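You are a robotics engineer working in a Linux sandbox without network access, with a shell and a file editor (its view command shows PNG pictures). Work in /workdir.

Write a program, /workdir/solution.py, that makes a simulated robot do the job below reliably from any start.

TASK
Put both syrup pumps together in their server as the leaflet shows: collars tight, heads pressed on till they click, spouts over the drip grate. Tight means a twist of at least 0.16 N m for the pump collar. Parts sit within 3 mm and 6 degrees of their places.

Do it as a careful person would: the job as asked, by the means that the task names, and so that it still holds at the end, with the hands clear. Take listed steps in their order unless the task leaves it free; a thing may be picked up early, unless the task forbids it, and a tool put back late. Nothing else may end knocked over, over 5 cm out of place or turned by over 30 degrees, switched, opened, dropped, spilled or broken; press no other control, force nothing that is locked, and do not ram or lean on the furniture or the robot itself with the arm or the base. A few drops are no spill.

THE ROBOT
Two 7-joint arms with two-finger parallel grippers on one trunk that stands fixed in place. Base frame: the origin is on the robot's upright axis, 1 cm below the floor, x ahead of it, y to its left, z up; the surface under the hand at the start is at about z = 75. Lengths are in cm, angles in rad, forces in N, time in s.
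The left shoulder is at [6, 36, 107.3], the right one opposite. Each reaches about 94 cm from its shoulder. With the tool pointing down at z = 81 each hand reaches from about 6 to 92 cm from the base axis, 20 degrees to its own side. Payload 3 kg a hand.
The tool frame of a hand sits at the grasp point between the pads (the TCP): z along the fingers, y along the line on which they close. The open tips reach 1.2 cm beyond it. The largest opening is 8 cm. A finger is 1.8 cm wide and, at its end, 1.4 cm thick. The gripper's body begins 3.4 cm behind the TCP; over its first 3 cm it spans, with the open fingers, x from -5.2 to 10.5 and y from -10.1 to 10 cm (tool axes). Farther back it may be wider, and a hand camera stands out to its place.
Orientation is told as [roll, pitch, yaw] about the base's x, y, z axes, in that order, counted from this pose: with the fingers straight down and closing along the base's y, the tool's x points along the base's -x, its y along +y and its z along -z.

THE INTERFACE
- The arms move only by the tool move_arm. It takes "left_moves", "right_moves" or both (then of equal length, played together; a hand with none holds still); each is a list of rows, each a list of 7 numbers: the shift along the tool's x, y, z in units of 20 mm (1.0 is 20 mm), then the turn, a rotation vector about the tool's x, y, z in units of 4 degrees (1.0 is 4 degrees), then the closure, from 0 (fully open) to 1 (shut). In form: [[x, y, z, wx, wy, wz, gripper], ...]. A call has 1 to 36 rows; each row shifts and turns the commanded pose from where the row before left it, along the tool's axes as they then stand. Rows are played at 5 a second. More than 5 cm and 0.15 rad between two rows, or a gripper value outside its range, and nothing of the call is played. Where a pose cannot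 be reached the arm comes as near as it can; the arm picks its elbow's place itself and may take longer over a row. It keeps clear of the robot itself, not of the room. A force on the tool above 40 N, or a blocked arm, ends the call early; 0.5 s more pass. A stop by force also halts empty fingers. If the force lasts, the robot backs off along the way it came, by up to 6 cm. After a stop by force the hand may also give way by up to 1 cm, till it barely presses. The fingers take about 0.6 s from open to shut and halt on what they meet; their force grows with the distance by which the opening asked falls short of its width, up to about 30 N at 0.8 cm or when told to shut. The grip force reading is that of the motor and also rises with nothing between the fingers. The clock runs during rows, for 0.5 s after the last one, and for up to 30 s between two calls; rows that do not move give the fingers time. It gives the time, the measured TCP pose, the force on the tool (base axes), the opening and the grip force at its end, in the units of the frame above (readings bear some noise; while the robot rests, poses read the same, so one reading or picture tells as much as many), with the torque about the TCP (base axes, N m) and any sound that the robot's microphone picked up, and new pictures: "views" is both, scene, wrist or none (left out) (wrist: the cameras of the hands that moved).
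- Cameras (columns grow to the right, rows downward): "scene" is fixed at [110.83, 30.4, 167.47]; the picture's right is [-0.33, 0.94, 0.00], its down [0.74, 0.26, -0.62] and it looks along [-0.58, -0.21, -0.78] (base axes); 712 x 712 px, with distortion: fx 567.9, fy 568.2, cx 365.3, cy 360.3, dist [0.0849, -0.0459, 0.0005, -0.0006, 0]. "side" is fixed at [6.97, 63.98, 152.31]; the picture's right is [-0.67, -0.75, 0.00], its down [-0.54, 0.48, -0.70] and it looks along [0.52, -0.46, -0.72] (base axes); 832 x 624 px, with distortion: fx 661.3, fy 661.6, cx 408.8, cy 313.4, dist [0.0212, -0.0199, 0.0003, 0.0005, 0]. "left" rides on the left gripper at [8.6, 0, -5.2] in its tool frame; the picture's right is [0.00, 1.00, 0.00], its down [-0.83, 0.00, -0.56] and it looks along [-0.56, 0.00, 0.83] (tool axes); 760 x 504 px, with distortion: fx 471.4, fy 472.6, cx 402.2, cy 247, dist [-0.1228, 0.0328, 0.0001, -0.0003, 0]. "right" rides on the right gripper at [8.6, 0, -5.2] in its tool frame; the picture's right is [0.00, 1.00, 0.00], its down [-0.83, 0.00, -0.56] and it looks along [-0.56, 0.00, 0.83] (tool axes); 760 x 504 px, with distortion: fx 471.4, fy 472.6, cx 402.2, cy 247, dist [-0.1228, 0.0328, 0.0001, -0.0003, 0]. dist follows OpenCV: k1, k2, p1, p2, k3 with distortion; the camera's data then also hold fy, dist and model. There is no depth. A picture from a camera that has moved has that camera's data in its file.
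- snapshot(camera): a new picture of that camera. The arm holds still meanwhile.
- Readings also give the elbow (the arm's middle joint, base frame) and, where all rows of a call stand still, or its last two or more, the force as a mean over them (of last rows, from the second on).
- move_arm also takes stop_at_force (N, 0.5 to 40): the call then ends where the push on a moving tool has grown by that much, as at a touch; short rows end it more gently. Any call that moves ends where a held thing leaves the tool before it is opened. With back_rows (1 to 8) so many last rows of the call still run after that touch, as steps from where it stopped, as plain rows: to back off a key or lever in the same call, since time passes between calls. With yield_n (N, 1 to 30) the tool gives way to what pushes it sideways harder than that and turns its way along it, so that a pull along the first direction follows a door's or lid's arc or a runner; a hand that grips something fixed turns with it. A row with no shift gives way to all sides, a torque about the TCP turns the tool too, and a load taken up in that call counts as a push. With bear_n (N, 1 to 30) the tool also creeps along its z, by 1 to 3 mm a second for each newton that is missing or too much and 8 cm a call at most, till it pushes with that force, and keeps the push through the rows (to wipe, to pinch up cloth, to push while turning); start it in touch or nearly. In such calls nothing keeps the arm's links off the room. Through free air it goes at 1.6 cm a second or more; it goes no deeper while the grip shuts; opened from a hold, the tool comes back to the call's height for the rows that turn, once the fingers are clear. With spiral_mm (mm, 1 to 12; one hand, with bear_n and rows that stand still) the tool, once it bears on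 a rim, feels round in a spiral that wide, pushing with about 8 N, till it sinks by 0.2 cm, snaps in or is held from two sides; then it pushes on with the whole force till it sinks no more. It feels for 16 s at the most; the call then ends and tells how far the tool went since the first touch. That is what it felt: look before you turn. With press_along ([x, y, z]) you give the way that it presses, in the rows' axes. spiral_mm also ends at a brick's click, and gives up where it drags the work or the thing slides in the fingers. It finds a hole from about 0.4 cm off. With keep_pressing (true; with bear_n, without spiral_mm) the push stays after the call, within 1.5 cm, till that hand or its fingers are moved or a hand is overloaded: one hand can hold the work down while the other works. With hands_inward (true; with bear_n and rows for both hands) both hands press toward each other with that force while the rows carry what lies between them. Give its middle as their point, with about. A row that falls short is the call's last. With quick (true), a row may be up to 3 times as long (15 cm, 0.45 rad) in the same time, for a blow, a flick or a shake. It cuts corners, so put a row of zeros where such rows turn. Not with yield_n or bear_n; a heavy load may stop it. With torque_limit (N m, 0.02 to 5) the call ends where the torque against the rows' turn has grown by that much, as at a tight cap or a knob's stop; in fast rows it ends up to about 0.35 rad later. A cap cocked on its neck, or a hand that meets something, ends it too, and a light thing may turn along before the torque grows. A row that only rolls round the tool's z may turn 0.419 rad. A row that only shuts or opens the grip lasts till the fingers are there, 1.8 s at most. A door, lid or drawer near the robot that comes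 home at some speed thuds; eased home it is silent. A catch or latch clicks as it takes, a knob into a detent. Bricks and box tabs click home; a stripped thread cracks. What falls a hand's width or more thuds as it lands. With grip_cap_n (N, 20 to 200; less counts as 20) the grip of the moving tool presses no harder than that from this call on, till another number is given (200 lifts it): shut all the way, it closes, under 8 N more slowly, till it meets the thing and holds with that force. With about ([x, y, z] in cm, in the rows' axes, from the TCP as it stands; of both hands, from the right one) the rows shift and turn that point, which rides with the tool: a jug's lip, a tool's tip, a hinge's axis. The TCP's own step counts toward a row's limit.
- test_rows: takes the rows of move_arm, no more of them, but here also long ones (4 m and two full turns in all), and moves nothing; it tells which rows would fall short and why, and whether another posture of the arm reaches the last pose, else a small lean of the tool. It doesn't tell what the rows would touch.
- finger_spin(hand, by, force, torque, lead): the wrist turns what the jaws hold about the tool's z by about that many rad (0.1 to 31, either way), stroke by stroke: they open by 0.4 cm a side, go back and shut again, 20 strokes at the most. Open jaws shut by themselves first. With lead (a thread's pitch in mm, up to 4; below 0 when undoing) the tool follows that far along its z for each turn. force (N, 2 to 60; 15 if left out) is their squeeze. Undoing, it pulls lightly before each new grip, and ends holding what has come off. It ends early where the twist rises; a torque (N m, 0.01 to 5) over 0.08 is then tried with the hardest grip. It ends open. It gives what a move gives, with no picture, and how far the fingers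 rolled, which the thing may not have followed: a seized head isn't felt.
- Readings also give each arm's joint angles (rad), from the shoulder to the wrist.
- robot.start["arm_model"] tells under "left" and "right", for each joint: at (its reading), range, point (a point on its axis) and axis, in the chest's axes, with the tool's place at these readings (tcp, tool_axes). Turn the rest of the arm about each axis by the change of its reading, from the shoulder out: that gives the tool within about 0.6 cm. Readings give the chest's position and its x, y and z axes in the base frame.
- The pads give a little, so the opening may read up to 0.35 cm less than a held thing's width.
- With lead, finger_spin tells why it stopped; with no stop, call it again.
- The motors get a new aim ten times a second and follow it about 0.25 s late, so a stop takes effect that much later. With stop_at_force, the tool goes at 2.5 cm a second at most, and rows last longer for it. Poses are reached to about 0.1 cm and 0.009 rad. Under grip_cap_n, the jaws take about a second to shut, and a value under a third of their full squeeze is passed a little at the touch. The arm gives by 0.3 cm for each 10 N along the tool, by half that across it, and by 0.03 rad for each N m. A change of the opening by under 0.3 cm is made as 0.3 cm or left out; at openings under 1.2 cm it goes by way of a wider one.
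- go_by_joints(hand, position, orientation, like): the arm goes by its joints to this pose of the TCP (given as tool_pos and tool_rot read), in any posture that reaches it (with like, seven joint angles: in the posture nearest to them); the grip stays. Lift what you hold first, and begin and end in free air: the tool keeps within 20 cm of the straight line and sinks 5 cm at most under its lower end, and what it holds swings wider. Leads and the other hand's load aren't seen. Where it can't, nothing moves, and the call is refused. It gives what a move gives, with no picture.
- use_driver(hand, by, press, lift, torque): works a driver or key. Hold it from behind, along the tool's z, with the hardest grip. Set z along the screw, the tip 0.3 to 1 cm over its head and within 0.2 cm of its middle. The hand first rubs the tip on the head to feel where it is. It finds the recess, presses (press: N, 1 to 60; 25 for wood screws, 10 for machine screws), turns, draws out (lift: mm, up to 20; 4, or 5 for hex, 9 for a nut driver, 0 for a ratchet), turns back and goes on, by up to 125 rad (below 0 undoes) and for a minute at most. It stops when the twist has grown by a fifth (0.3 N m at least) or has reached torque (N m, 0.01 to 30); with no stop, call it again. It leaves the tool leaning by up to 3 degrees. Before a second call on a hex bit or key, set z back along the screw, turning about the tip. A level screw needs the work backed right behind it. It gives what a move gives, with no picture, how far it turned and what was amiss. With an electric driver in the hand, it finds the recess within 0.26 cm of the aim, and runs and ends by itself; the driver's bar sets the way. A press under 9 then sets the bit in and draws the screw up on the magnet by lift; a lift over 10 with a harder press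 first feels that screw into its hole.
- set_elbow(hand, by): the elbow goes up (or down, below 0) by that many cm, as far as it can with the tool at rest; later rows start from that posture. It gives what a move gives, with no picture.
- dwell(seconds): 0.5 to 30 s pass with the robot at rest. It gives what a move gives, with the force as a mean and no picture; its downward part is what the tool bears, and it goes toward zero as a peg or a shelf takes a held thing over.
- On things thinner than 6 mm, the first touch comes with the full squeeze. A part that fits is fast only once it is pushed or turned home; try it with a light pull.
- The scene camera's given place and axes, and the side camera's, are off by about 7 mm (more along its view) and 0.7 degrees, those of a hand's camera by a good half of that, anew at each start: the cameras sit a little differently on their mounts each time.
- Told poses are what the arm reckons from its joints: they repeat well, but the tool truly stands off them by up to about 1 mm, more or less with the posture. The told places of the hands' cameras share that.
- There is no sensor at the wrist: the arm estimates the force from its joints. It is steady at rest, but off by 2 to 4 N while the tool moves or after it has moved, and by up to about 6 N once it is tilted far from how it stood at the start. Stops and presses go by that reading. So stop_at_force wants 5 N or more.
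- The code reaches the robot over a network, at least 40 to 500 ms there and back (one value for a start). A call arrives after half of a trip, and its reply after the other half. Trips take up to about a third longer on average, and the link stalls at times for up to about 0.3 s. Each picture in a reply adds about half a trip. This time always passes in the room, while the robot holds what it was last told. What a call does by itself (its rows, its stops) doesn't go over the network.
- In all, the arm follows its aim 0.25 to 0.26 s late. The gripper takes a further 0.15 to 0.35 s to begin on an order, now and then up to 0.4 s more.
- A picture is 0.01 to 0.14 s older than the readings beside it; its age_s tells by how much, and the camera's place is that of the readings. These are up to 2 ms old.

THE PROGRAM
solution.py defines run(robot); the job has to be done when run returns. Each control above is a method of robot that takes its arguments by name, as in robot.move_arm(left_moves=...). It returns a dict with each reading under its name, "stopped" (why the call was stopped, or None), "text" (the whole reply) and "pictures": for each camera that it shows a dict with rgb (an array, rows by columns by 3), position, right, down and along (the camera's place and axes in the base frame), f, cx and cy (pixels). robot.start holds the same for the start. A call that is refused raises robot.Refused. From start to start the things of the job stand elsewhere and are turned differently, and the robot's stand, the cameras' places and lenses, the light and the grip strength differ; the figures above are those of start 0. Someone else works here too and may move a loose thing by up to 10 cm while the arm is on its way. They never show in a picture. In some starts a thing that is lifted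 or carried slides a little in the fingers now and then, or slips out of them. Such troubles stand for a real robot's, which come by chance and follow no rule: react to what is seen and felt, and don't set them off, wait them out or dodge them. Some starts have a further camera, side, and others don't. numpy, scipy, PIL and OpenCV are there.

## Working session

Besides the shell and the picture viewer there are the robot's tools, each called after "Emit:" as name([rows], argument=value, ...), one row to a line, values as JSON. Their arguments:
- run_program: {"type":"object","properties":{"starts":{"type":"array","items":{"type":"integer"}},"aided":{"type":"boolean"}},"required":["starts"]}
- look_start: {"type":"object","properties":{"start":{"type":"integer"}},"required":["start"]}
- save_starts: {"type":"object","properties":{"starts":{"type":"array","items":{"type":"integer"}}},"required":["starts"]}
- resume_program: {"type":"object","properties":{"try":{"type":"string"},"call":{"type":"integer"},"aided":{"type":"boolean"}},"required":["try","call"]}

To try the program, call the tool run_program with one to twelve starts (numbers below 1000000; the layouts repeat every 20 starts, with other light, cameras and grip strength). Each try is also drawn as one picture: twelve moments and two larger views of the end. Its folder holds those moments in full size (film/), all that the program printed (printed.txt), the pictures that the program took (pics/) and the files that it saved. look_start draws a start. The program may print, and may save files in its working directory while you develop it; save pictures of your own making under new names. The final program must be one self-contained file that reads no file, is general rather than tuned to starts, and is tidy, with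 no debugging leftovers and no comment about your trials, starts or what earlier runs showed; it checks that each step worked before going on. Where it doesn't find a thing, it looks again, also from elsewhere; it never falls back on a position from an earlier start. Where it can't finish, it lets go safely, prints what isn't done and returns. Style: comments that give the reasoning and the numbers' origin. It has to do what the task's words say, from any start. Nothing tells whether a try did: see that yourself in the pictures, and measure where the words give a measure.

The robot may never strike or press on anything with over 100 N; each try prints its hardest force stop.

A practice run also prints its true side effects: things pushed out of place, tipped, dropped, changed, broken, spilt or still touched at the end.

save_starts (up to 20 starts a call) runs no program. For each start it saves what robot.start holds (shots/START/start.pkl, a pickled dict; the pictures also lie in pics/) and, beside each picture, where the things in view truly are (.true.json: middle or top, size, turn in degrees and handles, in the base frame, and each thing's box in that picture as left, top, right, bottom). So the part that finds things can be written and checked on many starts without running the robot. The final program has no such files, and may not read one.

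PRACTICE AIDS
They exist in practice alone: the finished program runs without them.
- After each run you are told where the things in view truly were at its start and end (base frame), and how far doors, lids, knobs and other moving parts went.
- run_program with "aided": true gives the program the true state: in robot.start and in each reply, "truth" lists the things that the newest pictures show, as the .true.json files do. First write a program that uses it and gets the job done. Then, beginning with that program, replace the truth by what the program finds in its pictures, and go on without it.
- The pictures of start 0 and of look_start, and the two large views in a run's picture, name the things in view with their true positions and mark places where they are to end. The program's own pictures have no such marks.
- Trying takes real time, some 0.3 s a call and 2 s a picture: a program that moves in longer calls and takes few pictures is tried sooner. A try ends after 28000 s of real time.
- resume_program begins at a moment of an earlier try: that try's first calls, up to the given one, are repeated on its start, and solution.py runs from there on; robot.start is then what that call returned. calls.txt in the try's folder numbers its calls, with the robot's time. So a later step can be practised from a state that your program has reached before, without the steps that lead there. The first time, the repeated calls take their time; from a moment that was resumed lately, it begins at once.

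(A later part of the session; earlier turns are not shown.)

```bash
cd /workdir && cat src/h_job.py
```

```text
# -------------------------------------------------------------------- the job

TRAY = (0, RECESS_Y)
# Push fits take up to 25 N.
FIRM = 28
# With the hand straight over a collar the stem would meet the palm. At this lean, and with the
# pump's axis through this point of the fingertips, it passes 0.5 cm in front of the palm.
COLLAR_LEAN, COLLAR_GRIP = 0.7, (-0.5, 0, FINGER_TIP)
# The collar's thread, and a height at which the pads cover it from its first turn to its last.
PITCH, THREAD_TURNS, COLLAR_GRIP_HEIGHT = 0.3, 3, 12.4
STROKE_STEP = 0.13


class Job(Handling):
    """The steps of the leaflet. Each can be begun again after a failure."""

    def fitted(self, place, *kinds):
        return [part for part in self.scene.all(*kinds or PARTS) if part.fitted == place]

    def frame(self, place):
        """The frame on the table under a place in the server. A barrel has 1.5 mm of play in its
        well, so once it is in, it gives the pump's axis."""
        frame = self.scene.server.pose @ shift(*place)
        for barrel in self.fitted(place, "barrel"):
            frame[:2, 3] = barrel.position[:2]
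        return frame

    def targets(self, kind, place):
        """The poses in which the part may be let go."""
        pose = raised(self.frame(place), PARTS[kind].release)
        if kind != "grate":
            return spun(pose, kind)
        # No finger fits between grate and server, so the grate is laid in with one end still
        # out over the tray's rim, sloping by the rim's 0.7 cm over the 13 cm that are inside.
        return np.vstack([spun(pose @ shift(7.2 * end) @ turn(Y * -0.054 * end), kind)
                          for end in (-1, 1)])

    def measure_server(self, views, place):
        # One picture from close by shows too little of the server to tell its turn.
        freedom = ON_THE_TABLE if len(views) > 1 else SIDEWAYS
        if self.scene.refine(self.scene.server, views, freedom) < SEEN:
            self.doubt(self.scene.server)
        for barrel in self.fitted(place, "barrel"):
            self.scene.fit([barrel], views, 0.4, freedom)
            for part in self.fitted(place):
                part.pose[:2, 3] = barrel.position[:2]

    def line_up(self, arm, place):
        """Brings the held part over its place; returns the tool's pose for letting it go.

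        Part and place are measured in the same picture, so the camera's errors drop out.
        """
        kind = arm.load.kind
        height = PARTS[kind].hover - PARTS[kind].release
        index = self.carry(arm, self.targets(kind, place), height + 1.5)
        for _ in range(4):
            view = self.look(arm)
            if kind != "grate":  # which hides the tray
                self.measure_server([view], place)
            # Under the hand a ball shows no outline, but it has 4 mm of room in the bore.
            if kind != "ball":
                self.measure_load(arm, view)
            target = self.targets(kind, place)[index]
            off = inverse(raised(target, height)) @ view.tool @ arm.load.pose
            goal = target @ inverse(arm.load.pose)
            arm.move(raised(goal, height), 0.5)
            if norm(off[:3, 3]) < 0.3 and norm(rotation_vector(off)) < 0.04:
                return goal
        raise Failed(f"the {kind} can't be lined up")

    def insert(self, kind, place):
        """Fetches a part, lowers it into its place and lets go."""
        arm = self.fetch(kind, self.targets(kind, place))
        goal = self.line_up(arm, place)
        if kind == "barrel":  # only its last centimetre is a close fit
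            arm.feel(raised(goal, 1.5), 0.5)
        if arm.feel(goal) > 0.3 and kind not in ("grate", "ball"):
            arm.play([arm.aim] * 5, bear_n=FIRM if kind in ("plunger", "head") else TOUCH,
                     spiral_mm=4, press_along=(-arm.aim[2, :3]).tolist())
            arm.aim = arm.pose
        if arm.pose[2, 3] - goal[2, 3] > PARTS[kind].short:
            raise Failed(f"the {kind} did not go in")
        seats = spun(raised(self.frame(place), PARTS[kind].seat), kind)
        pose = arm.pose @ arm.load.pose
        if kind != "grate":
            pose = seats[angle_between(pose, seats).argmin()]
        self.scene.things.append(Thing(kind, pose, fitted=place))
        arm.let_go()

    def best_path(self, paths, *ignored):
        """The arm and the path of poses that leave its shut hand the most room, or None."""
        space = self.space(*ignored)
        scores = np.array([
            (self.rate(arm, paths.reshape(-1, 4, 4), 0, space).reshape(paths.shape[:2])
             - lean_of(paths) - 0.1 * angle_between(arm.aim, paths[:, 0])[:, None]).min(1)
            - 0.5 * (arm in self.parked) for arm in self.arms])
        arm, index = np.unravel_index(scores.argmax(), scores.shape)
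        return (self.arms[arm], paths[index]) if np.isfinite(scores.max()) else None

    def approach_shut(self, part, paths):
        """Brings shut fingers to 5 cm over the start of the best of the paths to the part."""
        plan = self.with_room(partial(self.best_path, np.array(paths), part))
        if not plan:
            raise Failed(f"no hand has room to push the {part.kind}")
        arm, path = plan
        self.travel(arm, raised(path[0], 5))
        arm.set_opening(0)
        return arm, path

    def press(self, part, force):
        """Presses on the part's top with shut fingers; returns how high it is over its seat."""
        top = self.frame(part.fitted)[:3, 3] + Z * (PARTS[part.kind].seat + part.bounds[1, 2])
        arm, (pose,) = self.approach_shut(part, [[tool_pose(top + Z * tip_depth(lean), yaw, lean)]
                                                 for lean in (0, 0.6, -0.6) for yaw in YAWS])
        self.measure_server([self.look(arm)], part.fitted)
        pose[:2, 3] = self.frame(part.fitted)[:2, 3]
        arm.move(raised(pose, 4))
        arm.feel(raised(pose, -1.5), force=force)
        height = arm.pose[2, 3] - pose[2, 3]
        arm.move(raised(arm.pose, 3))
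        return height

    def inspect(self, part, distance, freedom):
        """Measures a fitted part from two sides; returns its pose in the frame of its seat."""
        views = self.look_around(self.arms, part, distance, 2)
        self.measure_server(views, part.fitted)
        if self.scene.fit([part], views, 1.0, freedom, self.scene.server.pose[:3, :3]) < SEEN:
            part.fitted = None
            self.doubt(part)
        return inverse(raised(self.frame(part.fitted), PARTS[part.kind].seat)) @ part.pose

    def nudge(self, grate, point, way):
        """Pushes the grate's side at this point by this way, both in the tray's frame."""
        frame, paths = self.frame(TRAY), []
        for yaw, lean in itertools.product(YAWS, LEANS):
            # The fingertips stay 0.3 cm over the tray's rim, and their foremost spot pushes.
            pose = tool_pose((0, 0, TRAY_RIM + 0.3 + tip_depth(lean)), yaw, lean)
            tips = apply(pose, skin(fingers(0)[::2], 0.2))
            tips = tips[tips[:, 2] < TRAY_RIM + 1.8, :2]
            foremost = tips[tips @ unit(way) > (tips @ unit(way)).max() - 0.05].mean(0)
            paths.append([frame @ shift(*point - foremost + unit(way) * along) @ pose
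                          for along in spaced(-1.5, norm(way), 2)])
        arm, path = self.approach_shut(grate, paths)
        self.look(arm)
        if arm.feel(path[0], 0.5) > 0.5:
            raise Failed("the hand met something on its way to the grate")
        onward = unit((path[-1] - path[0])[:3, 3])
        grate.pose = shift(*onward * max(norm(way) - arm.feel(path[-1]), 0)) @ grate.pose
        arm.move(shift(*-onward) @ arm.pose)

    def finish_grate(self, grate):
        """Pushes the grate along the tray, and across it if need be, until it lies flat."""
        for _ in range(5):
            off = self.inspect(grate, 28, (0.5, 0.5, 0.3, 0.05, 0.05, 0.1))
            if apply(off, lattice((-10, 10), (-2.8, 2.8), [0]).reshape(-1, 3))[:, 2].max() < 0.35:
                return
            ends = apply(off, np.outer((-8, 8), X))
            x, y = off[0, 3], ends[:, 1].min()
            if abs(x) > max(-y, 0.2):
                self.nudge(grate, (x + 10 * np.sign(x), 0), np.array([-x - 0.1 * np.sign(x), 0]))
            else:
                self.nudge(grate, (ends[ends[:, 1].argmin(), 0], y - 2.8), np.array([0, 0.1 - y]))
        raise Failed("the grate does not lie flat in its tray")

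    def finish_barrel(self, barrel):
        if abs(self.inspect(barrel, 28, (0.3, 0.3, 0.3, 0, 0, 0.05))[2, 3]) > 0.35:
            raise Failed("the barrel does not sit in its well")

    def finish_ball(self, part):
        pass

    finish_spring = finish_ball

    def finish_plunger(self, part):
        """Only a pump with all its parts in order ends at the right height."""
        height = self.press(part, FIRM)
        if abs(height) > 0.4:
            raise Failed(f"the {part.kind} ends {height:+.1f} cm from its seat")

    finish_head = finish_plunger

    def collar_pose(self, place, yaw, sunk=0.0):
        point = self.frame(place)[:3, 3] + Z * (COLLAR_GRIP_HEIGHT - sunk)
        return tool_pose(point, yaw, COLLAR_LEAN) @ inverse(shift(*COLLAR_GRIP))

    def plan_stroke(self, place, opening, *ignored):
        """The arm, and its longest clockwise run of yaws round the pump, or None."""
        space, runs = self.space(*self.fitted(place), *ignored), []
        poses = np.array([self.collar_pose(place, yaw) for yaw in np.arange(0, 6.2, STROKE_STEP)])
        for arm in self.arms:
            scores = self.rate(arm, poses, opening, space)
            by_twist = sorted(zip(arm.chain.polar(poses)[:, 5], scores), reverse=True)
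            for least in (2.6, 2.0, 0):
                for free, run in itertools.groupby(by_twist, lambda entry: entry[1] >= least):
                    yaws = np.array(list(run))[:, 0]
                    if free and len(yaws) > 3:
                        runs.append((min(len(yaws) - 1, 16) * (1 + least / 3), arm, yaws))
        if not runs:
            return None
        _, arm, yaws = max(runs, key=lambda run: run[0] - (run[1] in self.parked))
        spare = max(len(yaws) - 17, 0) // 2
        return arm, yaws[spare:len(yaws) - spare]

    def finish_collar(self, collar):
        place, opening = collar.fitted, PARTS["collar"].width + SPARE_OPENING
        self.inspect(collar, 22, (0, 0, 0.5, 0, 0, 0))
        plan = self.with_room(partial(self.plan_stroke, place, opening))
        if not plan:
            raise Failed("no hand has room to turn the collar")
        arm, yaws = plan
        turned, posture = 0.0, np.full(7, np.inf)
        while turned < 2 * np.pi * (THREAD_TURNS + 2):
            if abs(arm.reading("joint angles") - posture).max() > 0.4:
                self.travel(arm, raised(self.collar_pose(place, yaws[0]), 8))
                arm.set_opening(opening)
                self.measure_server([self.look(arm)], place)
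                arm.move(raised(self.collar_pose(place, yaws[0]), 7))
                if arm.feel(self.collar_pose(place, yaws[0]), 0.5) > 0.5:
                    raise Failed("the hand met something on its way to the collar")
                posture = arm.reading("joint angles")
            arm.move(self.collar_pose(place, yaws[0]))
            arm.set_opening(0, grip_cap_n=20)
            begin = arm.pose
            stopped = arm.play([self.collar_pose(place, yaw, (yaws[0] - yaw) / (2 * np.pi) * PITCH)
                                for yaw in yaws[1:]], torque_limit=0.45)
            angle = angle_between(begin, arm.pose)
            turned += angle
            if stopped:
                about = shift(*self.frame(place)[:3, 3])
                arm.play([about @ turn(Z * -0.05) @ inverse(about) @ arm.aim] * 3)
            twist = arm.reading("ft_torque")[2]
            arm.let_go()
            twist -= arm.reading("ft_torque")[2]
            print("   stroke", round(angle, 2), round(turned / 6.28, 2), round(twist, 2), (stopped or "")[:60])
            if twist > 0.3:
                break
            arm.aim = arm.pose
            arm.play([self.collar_pose(place, yaw)
                      for yaw in spaced(yaws[0] - angle, yaws[0], STROKE_STEP)])
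        if abs(self.inspect(collar, 22, (0, 0, 0.5, 0, 0, 0))[2, 3]) > 0.25 or twist < 0.3:
            raise Failed("the collar is not tight on its seat")

    def complete(self, kind, place):
        """Fits one part and checks it, beginning again where something goes wrong."""
        for _ in range(7):
            try:
                self.settle_doubts()
                if not self.fitted(place, kind):
                    self.insert(kind, place)
                return getattr(self, f"finish_{kind}")(*self.fitted(place, kind))
            except Failed as failure:
                print(f"{kind}: {failure}")
                self.recover()
        raise Failed(f"the {kind} could not be fitted")


def run(robot):
    job = Job(robot)
    steps = [("grate", TRAY)] + [(kind, well) for kind in list(PARTS)[1:] for well in WELLS]
    try:
        job.find_everything()
        while steps:
            job.complete(*steps[0])
            steps.pop(0)
        print("Both pumps are put together.")
    except Failed as failure:
        print(f"Stopped: {failure}. Not done: {', '.join(kind for kind, _ in steps)}.")
    for arm in job.arms:
        if arm.load:
            job.put_down(arm)
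    for arm in job.arms:
        job.park(arm)
```

```bash
cd /workdir && cat src/g_handling.py
```

```text
# ------------------------------------------------------------------- handling

@dataclass
class Part:
    """How a kind of part is handled. Heights are those of its underside over the table."""
    width: float  # between the pads
    tips: float  # from its underside up to the fingertips
    hover: float  # where it is lined up, about 1 cm over the first thing it will meet
    release: float  # where it is let go
    short: float  # how far short of that it may stop and still be safe to let go
    seat: float  # where it ends


NECK_TOP, STEM_TOP = 13.35, 18.55
PARTS = {
    "grate": Part(5.6, 0.4, 4.0, 1.45, 0.9, RECESS_FLOOR),
    # It is held by its neck and hangs by its lid on the server's top.
    "barrel": Part(3.4, 10.1, SERVER_TOP + 1.2, 1.75, 0.35, 1.75),
    # Ball and spring are let go with the fingertips just over the neck and slide down the bore.
    "ball": Part(1.6, 0.2, NECK_TOP + 1.2, NECK_TOP + 0.1, 1.0, 3.0),
    "spring": Part(2.24, 2.4, NECK_TOP + 0.9, NECK_TOP - 2.1, 1.2, 5.2),
    "plunger": Part(1.4, 6.6, NECK_TOP + 0.9, 9.75, 2.8, 9.75),
    # The collar is let go on the stem just before the stem's top would meet the palm.
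    "collar": Part(4.6, 0.4, STEM_TOP + 0.9, 14.0, 2.0, 11.7),
    "head": Part(3.4, 0.6, STEM_TOP + 0.9, 17.1, 0.8, 17.1),
}
# The fingers open this much wider than a part: four times the cameras' error on each side.
SPARE_OPENING = 1.3
# Flat pads fix a part only across themselves: it can slide and tilt along them, or turn on
# its own axis. Here y is the line on which the jaws close, and z the part's axis.
IN_THE_HAND = (0.5, 0.1, 0.5, 0, 0.2, 0.1)
END_FOR_END = shift(z=4.5) @ turn(X * np.pi)  # a spring is the same either way up
LEANS = (0, 0.2, -0.2, 0.4, -0.4, 0.6, -0.6, 0.8, -0.8)
# A grip this far off a part's axis takes it lying down with the camera still clear of the table.
STEEPEST = 1.15


@cache
def grips(kind):
    """The tool's poses in the frame of the upright part."""
    spots = {"grate": [(x, yaw) for x in (-8, 0, 8) for yaw in (0, np.pi)],
             # The spout has to pass between the fingers.
             "head": [(0, yaw) for yaw in YAWS if abs(np.sin(yaw)) > 0.8],
             }.get(kind, [(0, yaw) for yaw in YAWS])
    return np.array([tool_pose((x, 0, PARTS[kind].tips + tip_depth(lean)), yaw, lean)
                     for lean in (*LEANS, STEEPEST) for x, yaw in spots])


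def tip_depth(lean):
    """How far the lowest corner of a 1.8 cm wide fingertip lies under the tool's point."""
    return FINGER_TIP * np.cos(lean) + 0.9 * abs(np.sin(lean))


def spun(pose, kind):
    """The pose in all the turns about its own axis in which the part looks the same."""
    period = RESTS[kind][0][1] or YAWS[1]
    return np.array([pose @ turn(Z * yaw) for yaw in np.arange(0, 2 * np.pi - 1e-6, period)])


class Handling(Bench):
    """Picking parts up, lining them up and putting them down."""

    def pick_poses(self, part):
        """The tool's poses that take the part as it rests, with level jaws clear of the ground."""
        poses = part.pose @ grips(part.kind)
        if part.kind == "spring":
            poses = np.vstack([poses, part.pose @ END_FOR_END @ grips(part.kind)])
        if part.lies:  # across its middle, good only for laying it somewhere else
            bearing = np.arctan2(*part.pose[1::-1, 2])
            poses = np.vstack([poses, [tool_pose(part.middle, bearing + yaw, lean)
                                       for yaw in (0, np.pi) for lean in LEANS]])
        poses = poses[(abs(poses[:, 2, 1]) < 0.05) & (lean_of(poses) < 0.9)]
        lowest = self.scene.ground(part.middle) + 0.2 + tip_depth(lean_of(poses))
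        poses[:, 2, 3] = np.maximum(poses[:, 2, 3], lowest)
        itself = HeightMap([part], self.scene.table)
        return poses[itself.lift_needed(apply(poses, hand_skin(0.9)), 0.8) <= 0]

    @staticmethod
    def holds_for(part, picks):
        """The part's pose in the tool for each pick; a spring's free end is to go down."""
        holds = inverse(picks) @ part.pose
        if part.kind == "spring":
            holds[holds[:, 2, 2] > 0] @= END_FOR_END
        return holds

    def rate_places(self, arm, kind, holds, targets, space):
        """The rating of the tool's pose for each hold (rows) and target (columns)."""
        poses = (targets[None] @ inverse(holds)[:, None]).reshape(-1, 4, 4)
        _, first, back = np.unique((poses + 1e-4).round(2).reshape(-1, 16) + 0.0, axis=0,
                                   return_index=True, return_inverse=True)
        scores = self.rate(arm, poses[first], PARTS[kind].width + SPARE_OPENING, space,
                           PARTS[kind].tips + FINGER_TIP) - lean_of(poses[first])
        return scores[back].reshape(len(holds), len(targets))

    def plan(self, parts, targets, *ignored):
        """The best part, arm and grip to bring one of the parts to one of the targets, or None."""
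        best, plan = -np.inf, None
        for part in parts:
            kind, space, picks = part.kind, self.space(part, *ignored), self.pick_poses(part)
            for arm in self.arms if len(picks) and len(targets) else ():
                scores = self.rate(arm, picks, PARTS[kind].width + SPARE_OPENING, space,
                                   PARTS[kind].tips + FINGER_TIP) - lean_of(picks)
                able = np.flatnonzero(np.isfinite(scores))
                if len(able) == 0:
                    continue
                holds = self.holds_for(part, picks[able])
                scores = scores[able] + self.rate_places(arm, kind, holds, targets, space).max(1)
                if kind == "head":  # a spout that points to the camera can be measured in the hand
                    scores -= 0.5 * holds[:, 0, 1]
                scores -= 0.1 * (arm in self.parked)
                if scores.max() > best:
                    best, plan = scores.max(), (part, arm, picks[able[scores.argmax()]])
        return plan

    def pick(self, part, arm, pose):
        """Looks at the part from the side and from just above the grip, then takes it."""
        opening = PARTS[part.kind].width + SPARE_OPENING
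        self.face([arm], part, 26 + part.radius, [(raised(pose, 6) @ CAMERA)[:3, 3]])
        arm.set_opening(opening)
        views, planned = [], pose
        for _ in range(2):
            if views:
                self.travel(arm, raised(pose, 6))
            views.append(self.look(arm))
            before = part.pose
            self.scene.refine(part, views)
            if self.scene.support([part], views[-1:]) < SEEN:
                self.doubt(part)
            pose = part.pose @ inverse(before) @ pose
        if norm((pose - planned)[:3, 3]) > 0.3 and np.isinf(
                self.rate(arm, pose[None], opening, self.space(part))[0]):
            raise Failed(f"seen from close by, the grip on the {part.kind} has too little room")
        arm.move(raised(pose, 4))
        if arm.feel(pose, 0.5) > 0.5:
            raise Failed(f"the hand met something on its way to the {part.kind}")
        arm.set_opening(0, grip_cap_n=200)
        if not arm.holds(part.kind):
            self.doubt(part)
        self.scene.things.remove(part)
        hold = self.holds_for(part, arm.pose[None])[0]
        # The jaws have drawn it to their middle.
        arm.load = Thing(part.kind, shift(y=-hold[1, 3]) @ hold)

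    def free_spots(self, kind):
        """Poses on the bare table, away from other things, where both arms reach the part.
        A lying part's top points to the robot, with room for the hand to take it there."""
        spots = lattice(np.arange(30.0, 80, 4), np.arange(-40.0, 44, 4), [self.scene.table])
        spots = spots.reshape(-1, 3)
        edges = np.vstack([apply(thing.pose, skin(thing.solids, 2))[:, :2]
                           for thing in self.scene.things if thing.kind != "floor"])
        room = np.minimum(norm(spots[:, None, :2] - edges).min(1), self.scene.inside_border(spots))
        reach = np.max([norm((spots - arm.chain.shoulder)[:, :2]) for arm in self.arms], 0)
        merit, poses = np.minimum(room, 13) - np.maximum(reach - 74, 0), []
        for _ in range(4):
            spot = spots[merit.argmax()]
            merit[norm(spots - spot) < 7] = -np.inf
            poses += [shift(*spot) @ turn(Z * yaw) @ shift(*-Thing(kind, rest).middle[:2]) @ rest
                      for rest, _ in RESTS[kind] for yaw in YAWS]
        poses, space = np.array(poses), self.space()
        bodies = apply(poses, skin(SHAPES[kind], 0.9))
        poses = poses[np.isinf(space.height(bodies, 1.4)).all(1)
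                      & (self.scene.inside_border(bodies).min(1) > 2)]
        by_the_top = poses @ tool_pose(Z * (PARTS[kind].tips + FINGER_TIP), np.pi / 2, STEEPEST)
        laid = poses[(poses[:, 0, 2] < -0.3)
                     & (space.lift_needed(apply(by_the_top, hand_skin(1.8)), 0.8) <= 0)]
        return np.vstack([poses[poses[:, 2, 2] > 0.9], laid, laid @ turn(Z * np.pi)])

    def carry(self, arm, targets, height):
        """Brings the held part to this height over the handiest target; returns its index."""
        scores = self.rate_places(arm, arm.load.kind, arm.load.pose[None], targets, self.space())[0]
        if np.isinf(scores.max()):
            raise Failed(f"the {arm.load.kind} can't be brought to its place in this grip")
        goals = targets @ inverse(arm.load.pose)
        index = np.argmax(scores - 0.05 * angle_between(arm.aim, goals))
        self.travel(arm, raised(goals[index], height))
        return index

    def measure_load(self, arm, view):
        """Finds how the part sits in the fingers now, since it may have slid."""
        part = view.in_hand.pop()
        across, axis = view.tool[:3, 1], part.pose[:3, 2]
        support = self.scene.fit([part], [view], 1.2, IN_THE_HAND,
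                                 np.c_[np.cross(across, axis), across, axis])
        view.in_hand.append(part)
        arm.load.pose = inverse(view.tool) @ part.pose
        return support

    def put_down(self, arm):
        """Stands the held part on a free spot of the table."""
        kind, targets = arm.load.kind, self.free_spots(arm.load.kind)
        target = targets[self.carry(arm, targets, 5)]
        self.measure_load(arm, arm.view())
        goal = target @ inverse(arm.load.pose)
        arm.move(raised(goal, 1.5))
        arm.feel(raised(goal, -0.2))
        self.scene.things.append(Thing(kind, target))
        arm.let_go()

    def fetch(self, kind, targets):
        """Returns an arm that holds a part of this kind in a grip that suits the targets."""
        for arm in self.arms:
            if arm.load and arm.load.kind == kind:
                return arm
            if arm.load:
                self.put_down(arm)
        wanted = [part for part in self.scene.all(kind) if not part.fitted]
        if plan := self.with_room(partial(self.plan, wanted, targets), wanted):
            self.pick(*plan)
            return plan[1]
        # No grip serves both ends of the way, so the part has to change hands or grips.
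        if plan := self.with_room(partial(self.plan, wanted, self.free_spots(kind)), wanted):
            self.pick(*plan)
            self.put_down(plan[1])
            raise Failed(f"the {kind} was put down to be taken anew")
        raise Failed(f"no hand can get at the {kind}")

    def with_room(self, planner, needed=()):
        """What the planner finds once the loose parts in its way are moved aside, or None if
        that wouldn't help. The planner is called with the things that it may ignore."""
        loose = [part for part in self.scene.all(*PARTS) if not part.fitted and part not in needed]
        if plan := planner():
            return plan
        if not planner(*loose):
            return None
        for part in sorted(loose, key=lambda part: not part.lies):
            others = [other for other in loose if other is not part]
            if planner(*others):
                loose = others
        for part in loose:
            if plan := self.plan([part], self.free_spots(part.kind)):
                self.pick(*plan)
                self.put_down(plan[1])
        return planner()

    def recover(self):
        """After a failure: opens empty fingers, and notes where a lost part should be sought."""
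        for arm in self.arms:
            if arm.load and not arm.holds(arm.load.kind):
                lost = Thing(arm.load.kind, shift(*arm.pose[:2, 3], self.scene.table))
                self.scene.things.append(lost)
                self.doubted.append(lost)
                arm.load = None
            if not arm.load and arm.opening == 0:
                arm.let_go()
```

```bash
cd /workdir && cat src/e_arm.py src/f_bench.py
```

```text
# ---------------------------------------------------------------------- arms

class Chain:
    """An arm's joints, from the robot's own arm model."""

    def __init__(self, start, hand):
        model = start["arm_model"][hand]
        chest = shift(*start["chest position"])
        chest[:3, :3] = np.transpose(start["chest axes"])
        self.at, self.range = np.array(model["at"]), np.array(model["range"])
        self.points = apply(chest, np.array(model["point"]))
        self.axes = unit(np.array(model["axis"]) @ chest[:3, :3].T)
        tool = shift(*model["tcp"])
        tool[:3, :3] = np.transpose(model["tool_axes"])
        self.tool = chest @ tool
        self.shoulder = self.points[0]
        # The two arms are mirror images: their joints count the other way round.
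        self.sense = np.sign(self.axes[0, 2])

    def forward(self, joints):
        """Tool poses, and each joint's point and axis, for a stack of postures."""
        frame = np.tile(np.eye(4), (len(joints), 1, 1))
        link, points, axes = frame.copy(), [], []
        for point, axis, angle in zip(self.points, self.axes, (joints - self.at).T):
            points.append(frame[:, :3, :3] @ point + frame[:, :3, 3])
            axes.append(frame[:, :3, :3] @ axis)
            link[:, :3, :3] = Rotation.from_rotvec(np.outer(angle, axis)).as_matrix()
            link[:, :3, 3] = point - link[:, :3, :3] @ point
            frame = frame @ link
        return frame @ self.tool, np.stack(points, 1), np.stack(axes, 1)

    def polar(self, poses):
        """Radius and bearing from the shoulder, height, swing (2) and twist of each pose.

        The twist is counted on the branch that the last joint can take, so that a straight
        line in these figures never winds that joint through its stop.
        """
        offset = poses[:, :3, 3] - self.shoulder
        bearing = np.arctan2(offset[:, 1], offset[:, 0])
        along = poses[:, :3, 2]
        swing = unit(np.cross(-Z, along)) * np.arccos(np.clip(-along[:, 2:], -1, 1))
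        heading = Rotation.from_rotvec(-swing).apply(-poses[:, :3, 0])
        centre = bearing - self.sense * self.range[6].mean()
        twist = centre + wrap(np.arctan2(heading[:, 1], heading[:, 0]) - centre)
        return np.c_[norm(offset[:, :2]), bearing, poses[:, 2, 3], swing[:, :2], twist]

    def from_polar(self, figures):
        radius, bearing, height, swing_x, swing_y, twist = figures.T
        poses = np.tile(np.eye(4), (len(figures), 1, 1))
        poses[:, :3, :3] = (Rotation.from_rotvec(np.c_[swing_x, swing_y, 0 * twist])
                            * Rotation.from_rotvec(np.outer(twist, Z))).as_matrix()
        poses[:, :3, 3] = np.c_[self.shoulder[0] + radius * np.cos(bearing),
                                self.shoulder[1] + radius * np.sin(bearing), height]
        return poses @ FINGERS_DOWN

    def solve(self, poses):
        """Elbow-up postures for the poses, and the angle each keeps from its nearest limit."""
        goal = self.polar(poses)
        joints = np.tile([0, 0.1, 0, 2.0, 0, 1.04, 0], (len(poses), 1))
        joints[:, 0] = self.sense * goal[:, 1]
        joints[:, 6] = self.sense * (goal[:, 1] - goal[:, 5])
        begin = self.polar(self.forward(joints)[0])
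        begin[:, 5] = goal[:, 5]
        for share in (0.2, 0.4, 0.6, 0.8, 1, 1, 1, 1):
            aim = self.from_polar(begin + share * (goal - begin))
            tool, points, axes = self.forward(joints)
            # Lengths are taken in units of 30 cm, so that they weigh like angles.
            error = np.c_[(aim - tool)[:, :3, 3] / 30, rotation_vector(aim @ inverse(tool))]
            rates = np.concatenate([np.cross(axes, tool[:, None, :3, 3] - points) / 30, axes], 2)
            rates[:, 2] = 0  # the upper arm's roll stays at zero: the elbow points up
            normal = rates @ rates.transpose(0, 2, 1) + 1e-3 * np.eye(7)
            joints += np.linalg.solve(normal, rates @ error[..., None])[..., 0].clip(-0.6, 0.6)
        slack = np.minimum(joints - self.range[:, 0], self.range[:, 1] - joints).min(1)
        # The arm is straight at an elbow reading of 0.47, and the wrist at a reading of 0.
        slack = np.minimum(slack, np.minimum(joints[:, 3] - 0.55, joints[:, 5] - 0.05))
        return joints, np.where(norm(error) < 0.01, slack, -1.0)

    def forearm(self, joints):
        """Points on the underside of wrist joint and forearm, whose plate bulges to one side."""
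        _, points, axes = self.forward(joints)
        wrist, back = points[:, 5], unit(points[:, 3] - points[:, 5])
        bulge = axes[:, 5] * self.sense * 7.0
        centres = np.stack([wrist, wrist + bulge, wrist + back * 9, wrist + back * 9 + bulge,
                            wrist + back * 18], 1)
        shell = Ball(np.eye(4), (6.5,) * 3, WHITE).skin(3.3)
        return (centres[:, :, None] + shell[shell[:, 2] <= 0]).reshape(len(joints), -1, 3)


@cache
def hand_skin(step):
    return np.vstack([skin(HAND[:-1], step), skin(HAND[-1:], 2 * step)])


# The force reading is off by up to 4 N in motion, so a touch has to be firmer than that.
TOUCH = 7


class Arm:
    """One arm: its readings, the pose it was last told, its camera and what it holds."""

    def __init__(self, robot, hand, readings):
        self.robot, self.hand, self.readings = robot, hand, readings
        self.side = 1 if hand == "left" else -1
        self.chain = Chain(readings, hand)
        self.camera = Camera(self.picture(), self.pose)
        self.aim = self.pose
        self.opening = min(self.gap, 8.0)
        self.load = None  # the held part, with its pose in the tool's frame
        self.heard = ""

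    def reading(self, name):
        return np.array(self.readings[f"{self.hand}_{name}"], float)

    @property
    def pose(self):
        spin = Rotation.from_euler("xyz", self.reading("tool_rot")).as_rotvec()
        return shift(*self.reading("tool_pos")) @ turn(spin) @ FINGERS_DOWN

    @property
    def gap(self):
        return float(self.reading("finger_gap"))

    def picture(self):
        return self.robot.snapshot(camera=self.hand)["pictures"][self.hand]

    def view(self):
        return View(self.picture(), self.camera, self.gap, self.load)

    def holds(self, kind):
        """The pads give, so the opening reads up to 0.35 cm less than the part's width."""
        return -0.45 < self.gap - PARTS[kind].width < 0.3

    def command(self, control, aim, **arguments):
        """Makes one call that should end at the aim; returns why it didn't, or None."""
        try:
            reply = control(**arguments)
        except self.robot.Refused as refusal:
            return f"the robot refused ({refusal})"
        self.readings.update(reply)
        self.heard += str(reply.get("heard") or "")
        # Under its largest loads the arm gives by 1 cm and 0.03 rad.
        short = norm((aim - self.pose)[:3, 3]) > 1.2 or angle_between(aim, self.pose) > 0.04
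        trouble = reply["stopped"] or ("the arm fell short" if short else None)
        self.aim = self.pose if trouble else aim
        if self.load and not self.holds(self.load.kind):
            raise Failed(f"the {self.load.kind} is no longer between the fingers")
        return trouble

    def play(self, poses, **options):
        """Runs through the poses; returns why the arm stopped early, or None."""
        for first in range(0, len(poses), 36):
            chunk = poses[first:first + 36]
            steps = inverse(np.array([self.aim, *chunk[:-1]])) @ np.array(chunk)
            rows = np.c_[steps[:, :3, 3] / 2, np.degrees(rotation_vector(steps)) / 4,
                         np.full(len(steps), 1 - self.opening / 8)]
            options[f"{self.hand}_moves"] = rows.tolist()
            if trouble := self.command(self.robot.move_arm, chunk[-1], **options):
                return trouble
        return None

    def move(self, goal, step=3.0):
        """Goes straight to the goal through free air."""
        self.aim = self.pose
        if trouble := self.play(straight(self.aim, goal, step)):
            raise Failed(trouble)

    def feel(self, goal, step=0.2, force=TOUCH):
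        """Goes toward the goal until it meets something; returns the way that is left.

        The stop acts 0.25 s late: at 0.2 cm a row that is 0.25 cm, or 8 N more. The force
        reading can jump by itself, so only a stop that comes again on the spot is a touch.
        """
        left = np.inf
        while True:
            stopped = self.play(straight(self.aim, goal, step), stop_at_force=force)
            before, left = left, norm((goal - self.pose)[:3, 3])
            if not stopped or left < 0.2 or left > before - 0.3:
                return left

    def set_opening(self, opening, **options):
        self.opening = opening
        self.play([self.aim] * 2, **options)

    def let_go(self):
        self.load = None
        self.set_opening(min(self.gap + SPARE_OPENING, 8.0))

    def body(self, poses):
        """Coarse points on hand, fingers and load."""
        points = [hand_skin(1.8), skin(fingers(max(self.gap, self.opening)), 0.9)]
        if self.load:
            points.append(apply(self.load.pose, skin(self.load.solids, 1.8)))
        return apply(poses, np.vstack(points))

    def plan_swings(self, goal, space):
        """The clear ways by the joints from above here to above the goal, lowest first:
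        the lift at the start and the postures at both ends."""
        lifts = np.arange(0.0, 40, 2)
        ends = []
        for pose in (self.aim, goal):
            poses = np.array([raised(pose, lift) for lift in lifts])
            joints, slack = self.chain.solve(poses)
            usable = (slack > 0) & (space.lift_needed(self.body(poses), 2.4) <= 0)
            ends.append(list(zip(lifts[usable], joints[usable])))
        for (lift, first), (_, last) in sorted(itertools.product(*ends),
                                               key=lambda pair: pair[0][0] + pair[1][0]):
            joints = np.linspace(first, last, 3 + int(abs(last - first).max() / 0.05))
            if (space.is_clear(self.body(self.chain.forward(joints)[0]), 2.0)
                    and space.is_clear(self.chain.forearm(joints), 0.4)):
                yield lift, first, last

    def take_posture(self, joints):
        pose = self.chain.forward(joints[None])[0][0]
        angles = Rotation.from_matrix((pose @ FINGERS_DOWN)[:3, :3]).as_euler("xyz")
        if trouble := self.command(self.robot.go_by_joints, pose, hand=self.hand,
                                   position=pose[:3, 3].tolist(), orientation=angles.tolist(),
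                                   like=joints.tolist()):
            raise Failed(trouble)

    def travel(self, goal, space):
        """Straight up, across and straight down. The way across goes by the joints, because
        over long rows the elbow drifts into postures that run into the joints' limits."""
        swing = next(self.plan_swings(goal, space), None)
        if swing is None:
            raise Failed("the arm finds no clear way")
        lift, first, last = swing
        if lift:
            self.move(raised(self.aim, lift))
        # Steps of 1 rad at most keep the tool within the 20 cm that go_by_joints allows.
        for joints in np.linspace(first, last, 2 + int(abs(last - first)[:4].max()))[1:]:
            self.take_posture(joints)
        if norm((goal - self.aim)[:3, 3]) > 0.5:
            self.move(goal)


# ------------------------------------------------------- getting about, looking

def looking(target, distance, yaw, lean, sight=Z):
    """The tool's pose that has the target this far from its camera, along this line of sight."""
    camera = tool_pose((0, 0, 0), yaw, lean) @ CAMERA
    return tool_pose(target - apply(camera, unit(sight) * distance)[0], yaw, lean)


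def lean_of(poses):
    return np.arccos(np.clip(-poses[..., 2, 2], -1, 1))


# Camera place, yaw and lean for the left hand; the right hand mirrors them. Together they
# show every spot within reach from at least three sides.
SURVEY = (((58, 60, 116), -1.57, 0), ((56, 38, 122), -1.57, 0.6), ((56, 10, 122), -1.57, 0.6),
          ((30, 8, 118), -1.2, 0.45), ((28, 32, 118), -0.25, 0.15), ((55, 26, 118), 0, 0),
          ((48, 2, 116), 1.3, 0))
YAWS = np.arange(24) * np.pi / 12
# The share of its edges that a thing has to show to count as seen.
SEEN = 0.33


class Bench:
    """The robot at its table: moves one arm at a time and keeps the scene up to date."""

    def __init__(self, robot):
        readings = dict(robot.start)
        self.arms = [Arm(robot, hand, readings) for hand in ("left", "right")]
        self.scene = Scene()
        self.parked = set()
        self.doubted = []  # things that were not seen where the scene has them

    def space(self, *ignored, ceiling=None):
        """The height map of the arms' feet and all things but the ignored ones."""
        fixed = [cylinder(8, 0, 100, ROBOT, frame=shift(*arm.chain.shoulder[:2]))
                 for arm in self.arms]
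        things = [Thing("robot", UPRIGHT, [solid]) for solid in fixed]
        things += [thing for thing in self.scene.without(*ignored) if thing.kind != "floor"]
        return HeightMap(things, self.scene.table, ceiling)

    @property
    def ceiling(self):
        """The height that the hands travel over: that of the tallest part, since any of them
        may have been moved. Before the first look it is that of the leaflet."""
        if not self.scene.things:
            return self.scene.table + 27
        return max(apply(thing.pose, thing.bounds)[:, 2].max()
                   for thing in self.scene.things if thing.kind != "leaflet")

    def park(self, arm):
        if arm not in self.parked:
            arm.travel(tool_pose((22, 72 * arm.side, 112), 0.4 * arm.side),
                       self.space(ceiling=self.ceiling))
            self.parked.add(arm)

    def travel(self, arm, goal):
        for other in self.arms:
            if other is not arm:
                self.park(other)
        self.parked.discard(arm)
        arm.travel(goal, self.space(ceiling=self.ceiling))

    def rate(self, arm, poses, opening, space, hanging=FINGER_TIP):
        """How much room joints, hand and fingers have in each pose, from 0 to 3; -inf where the
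        hand, with something `hanging` that far below it, can't come down to it from above."""
        above = poses.copy()
        above[:, 2, 3] = np.maximum(poses[:, 2, 3], self.ceiling + hanging + 5)
        joints, slack = arm.chain.solve(poses)
        for higher in (above, (poses + above) / 2):
            slack = np.minimum(slack, arm.chain.solve(higher)[1])
        scores, able = np.full(len(poses), -np.inf), slack > 0.06
        if able.any():
            hand = np.minimum(space.clearance(apply(poses[able], hand_skin(0.9)), 0.6),
                              space.clearance(arm.chain.forearm(joints[able]), 0.6))
            tips = space.clearance(apply(poses[able], skin(fingers(opening), 0.45)), 0.1)
            room = np.minimum([slack[able] / 0.4, hand / 1.4, tips / 0.8], 1).sum(0)
            scores[able] = np.where((hand >= 0.4) & (tips >= 0), room, -np.inf)
        return scores

    def look(self, arm):
        """Takes a picture and makes sure that nothing in it has left its place."""
        view = arm.view()
        self.doubt(*self.scene.vanished(view))
        return view

    def doubt(self, *things):
        if things:
            self.doubted += [self.scene.server if thing.fitted else thing for thing in things]
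            raise Failed(f"the {things[0].kind} is not seen where it was")

    def face(self, arms, thing, distance, used_eyes=()):
        """Brings a camera to where it sees the thing freely and from a new side; returns the arm."""
        target = thing.middle
        # A held part hides the picture's middle, but not its upper left.
        sight = np.array([-0.55, -0.2, 1]) if any(arm.load for arm in arms) else Z
        poses = np.array([looking(target, distance + extra, yaw, lean, sight) for extra in (0, 8)
                          for lean in (0, 0.3, 0.6, -0.3) for yaw in YAWS])
        eyes = (poses @ CAMERA)[:, :3, 3]
        points = apply(thing.pose, Search.template(Thing(thing.kind, UPRIGHT))[0][:20])
        sights = (points - eyes[:, None]).reshape(-1, 3)
        depth = cast(self.scene.without(*self.scene.with_contents(thing)),
                     np.repeat(eyes, len(points), 0), unit(sights))[0]
        merit = (4 * (depth > norm(sights)).reshape(len(eyes), -1).mean(1)
                 - 0.5 * lean_of(poses) - 0.02 * norm(eyes - target))
        for eye in used_eyes:
            merit += 3 * np.minimum(norm(unit(eyes - target) - unit(eye - target)), 0.75)
        space, options = self.space(ceiling=self.ceiling), []
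        for arm in arms:
            joints, slack = arm.chain.solve(poses)
            usable = (slack > 0.1) & (space.lift_needed(arm.body(poses), 2.4) <= 0)
            usable &= space.lift_needed(arm.chain.forearm(joints), 2.4) <= 0
            if arm.load:  # should it slip, it is to land on the table
                usable &= self.scene.inside_border(poses[:, :3, 3]) > 3
            way = abs(joints - arm.reading("joint angles")).max(1)
            scores = merit + 3 * np.minimum(slack, 0.3) - 0.2 * way
            options += [(scores[k], arm, poses[k]) for k in np.flatnonzero(usable)]
        if not options:
            raise Failed(f"no camera can be brought to the {thing.kind}")
        _, arm, pose = max(options, key=lambda option: option[0])
        self.travel(arm, pose)
        return arm

    def look_around(self, arms, thing, distance, count):
        views = []
        for _ in range(count):
            arms = [self.face(arms, thing, distance, [view.eye for view in views])]
            views.append(arms[0].view())
        return views

    def survey(self, offset=0):
        """Pictures of the whole table, from places moved by the offset."""
        views = []
        for arm in self.arms:
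            for eye, yaw, lean in SURVEY:
                eye = (eye + offset * np.array([1, -1, -0.5])) * (1, arm.side, 1)
                self.travel(arm, looking(eye, 0, (yaw + offset / 20) * arm.side, lean))
                views.append(arm.view())
        return views

    def find_everything(self):
        views = self.survey()
        self.scene.calibrate(views)
        for offset in (4, -4):
            if set(self.scene.missing()) & {"server", *PARTS}:
                self.scene.find_missing(self.survey(offset))
        for kind in set(self.scene.missing()) & {"server", *PARTS}:
            raise Failed(f"a {kind} is nowhere to be seen")

    def settle_doubts(self):
        """Finds each doubted thing again: near its old place, else on the whole table."""
        while self.doubted:
            # Large things first, since small ones may stand on them or behind them.
            thing = max(self.doubted, key=lambda thing: thing.radius)
            busy = [arm for arm in self.arms if arm.load]
            views = self.look_around(busy or self.arms, thing, 32 + thing.radius, 3)
            # It may have been moved by 10 cm, and a dropped part may roll a little farther.
            found = self.scene.find_again(thing, views, thing.position[:2], (16, 16))
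            if not found and not busy:
                found = self.scene.find_again(thing, self.survey())
            if not found and thing.kind in ("server", *PARTS):
                raise Failed(f"the {thing.kind} is nowhere to be seen")
            if not found:
                self.scene.things.remove(thing)
            self.doubted = [other for other in self.doubted if other is not thing]
```

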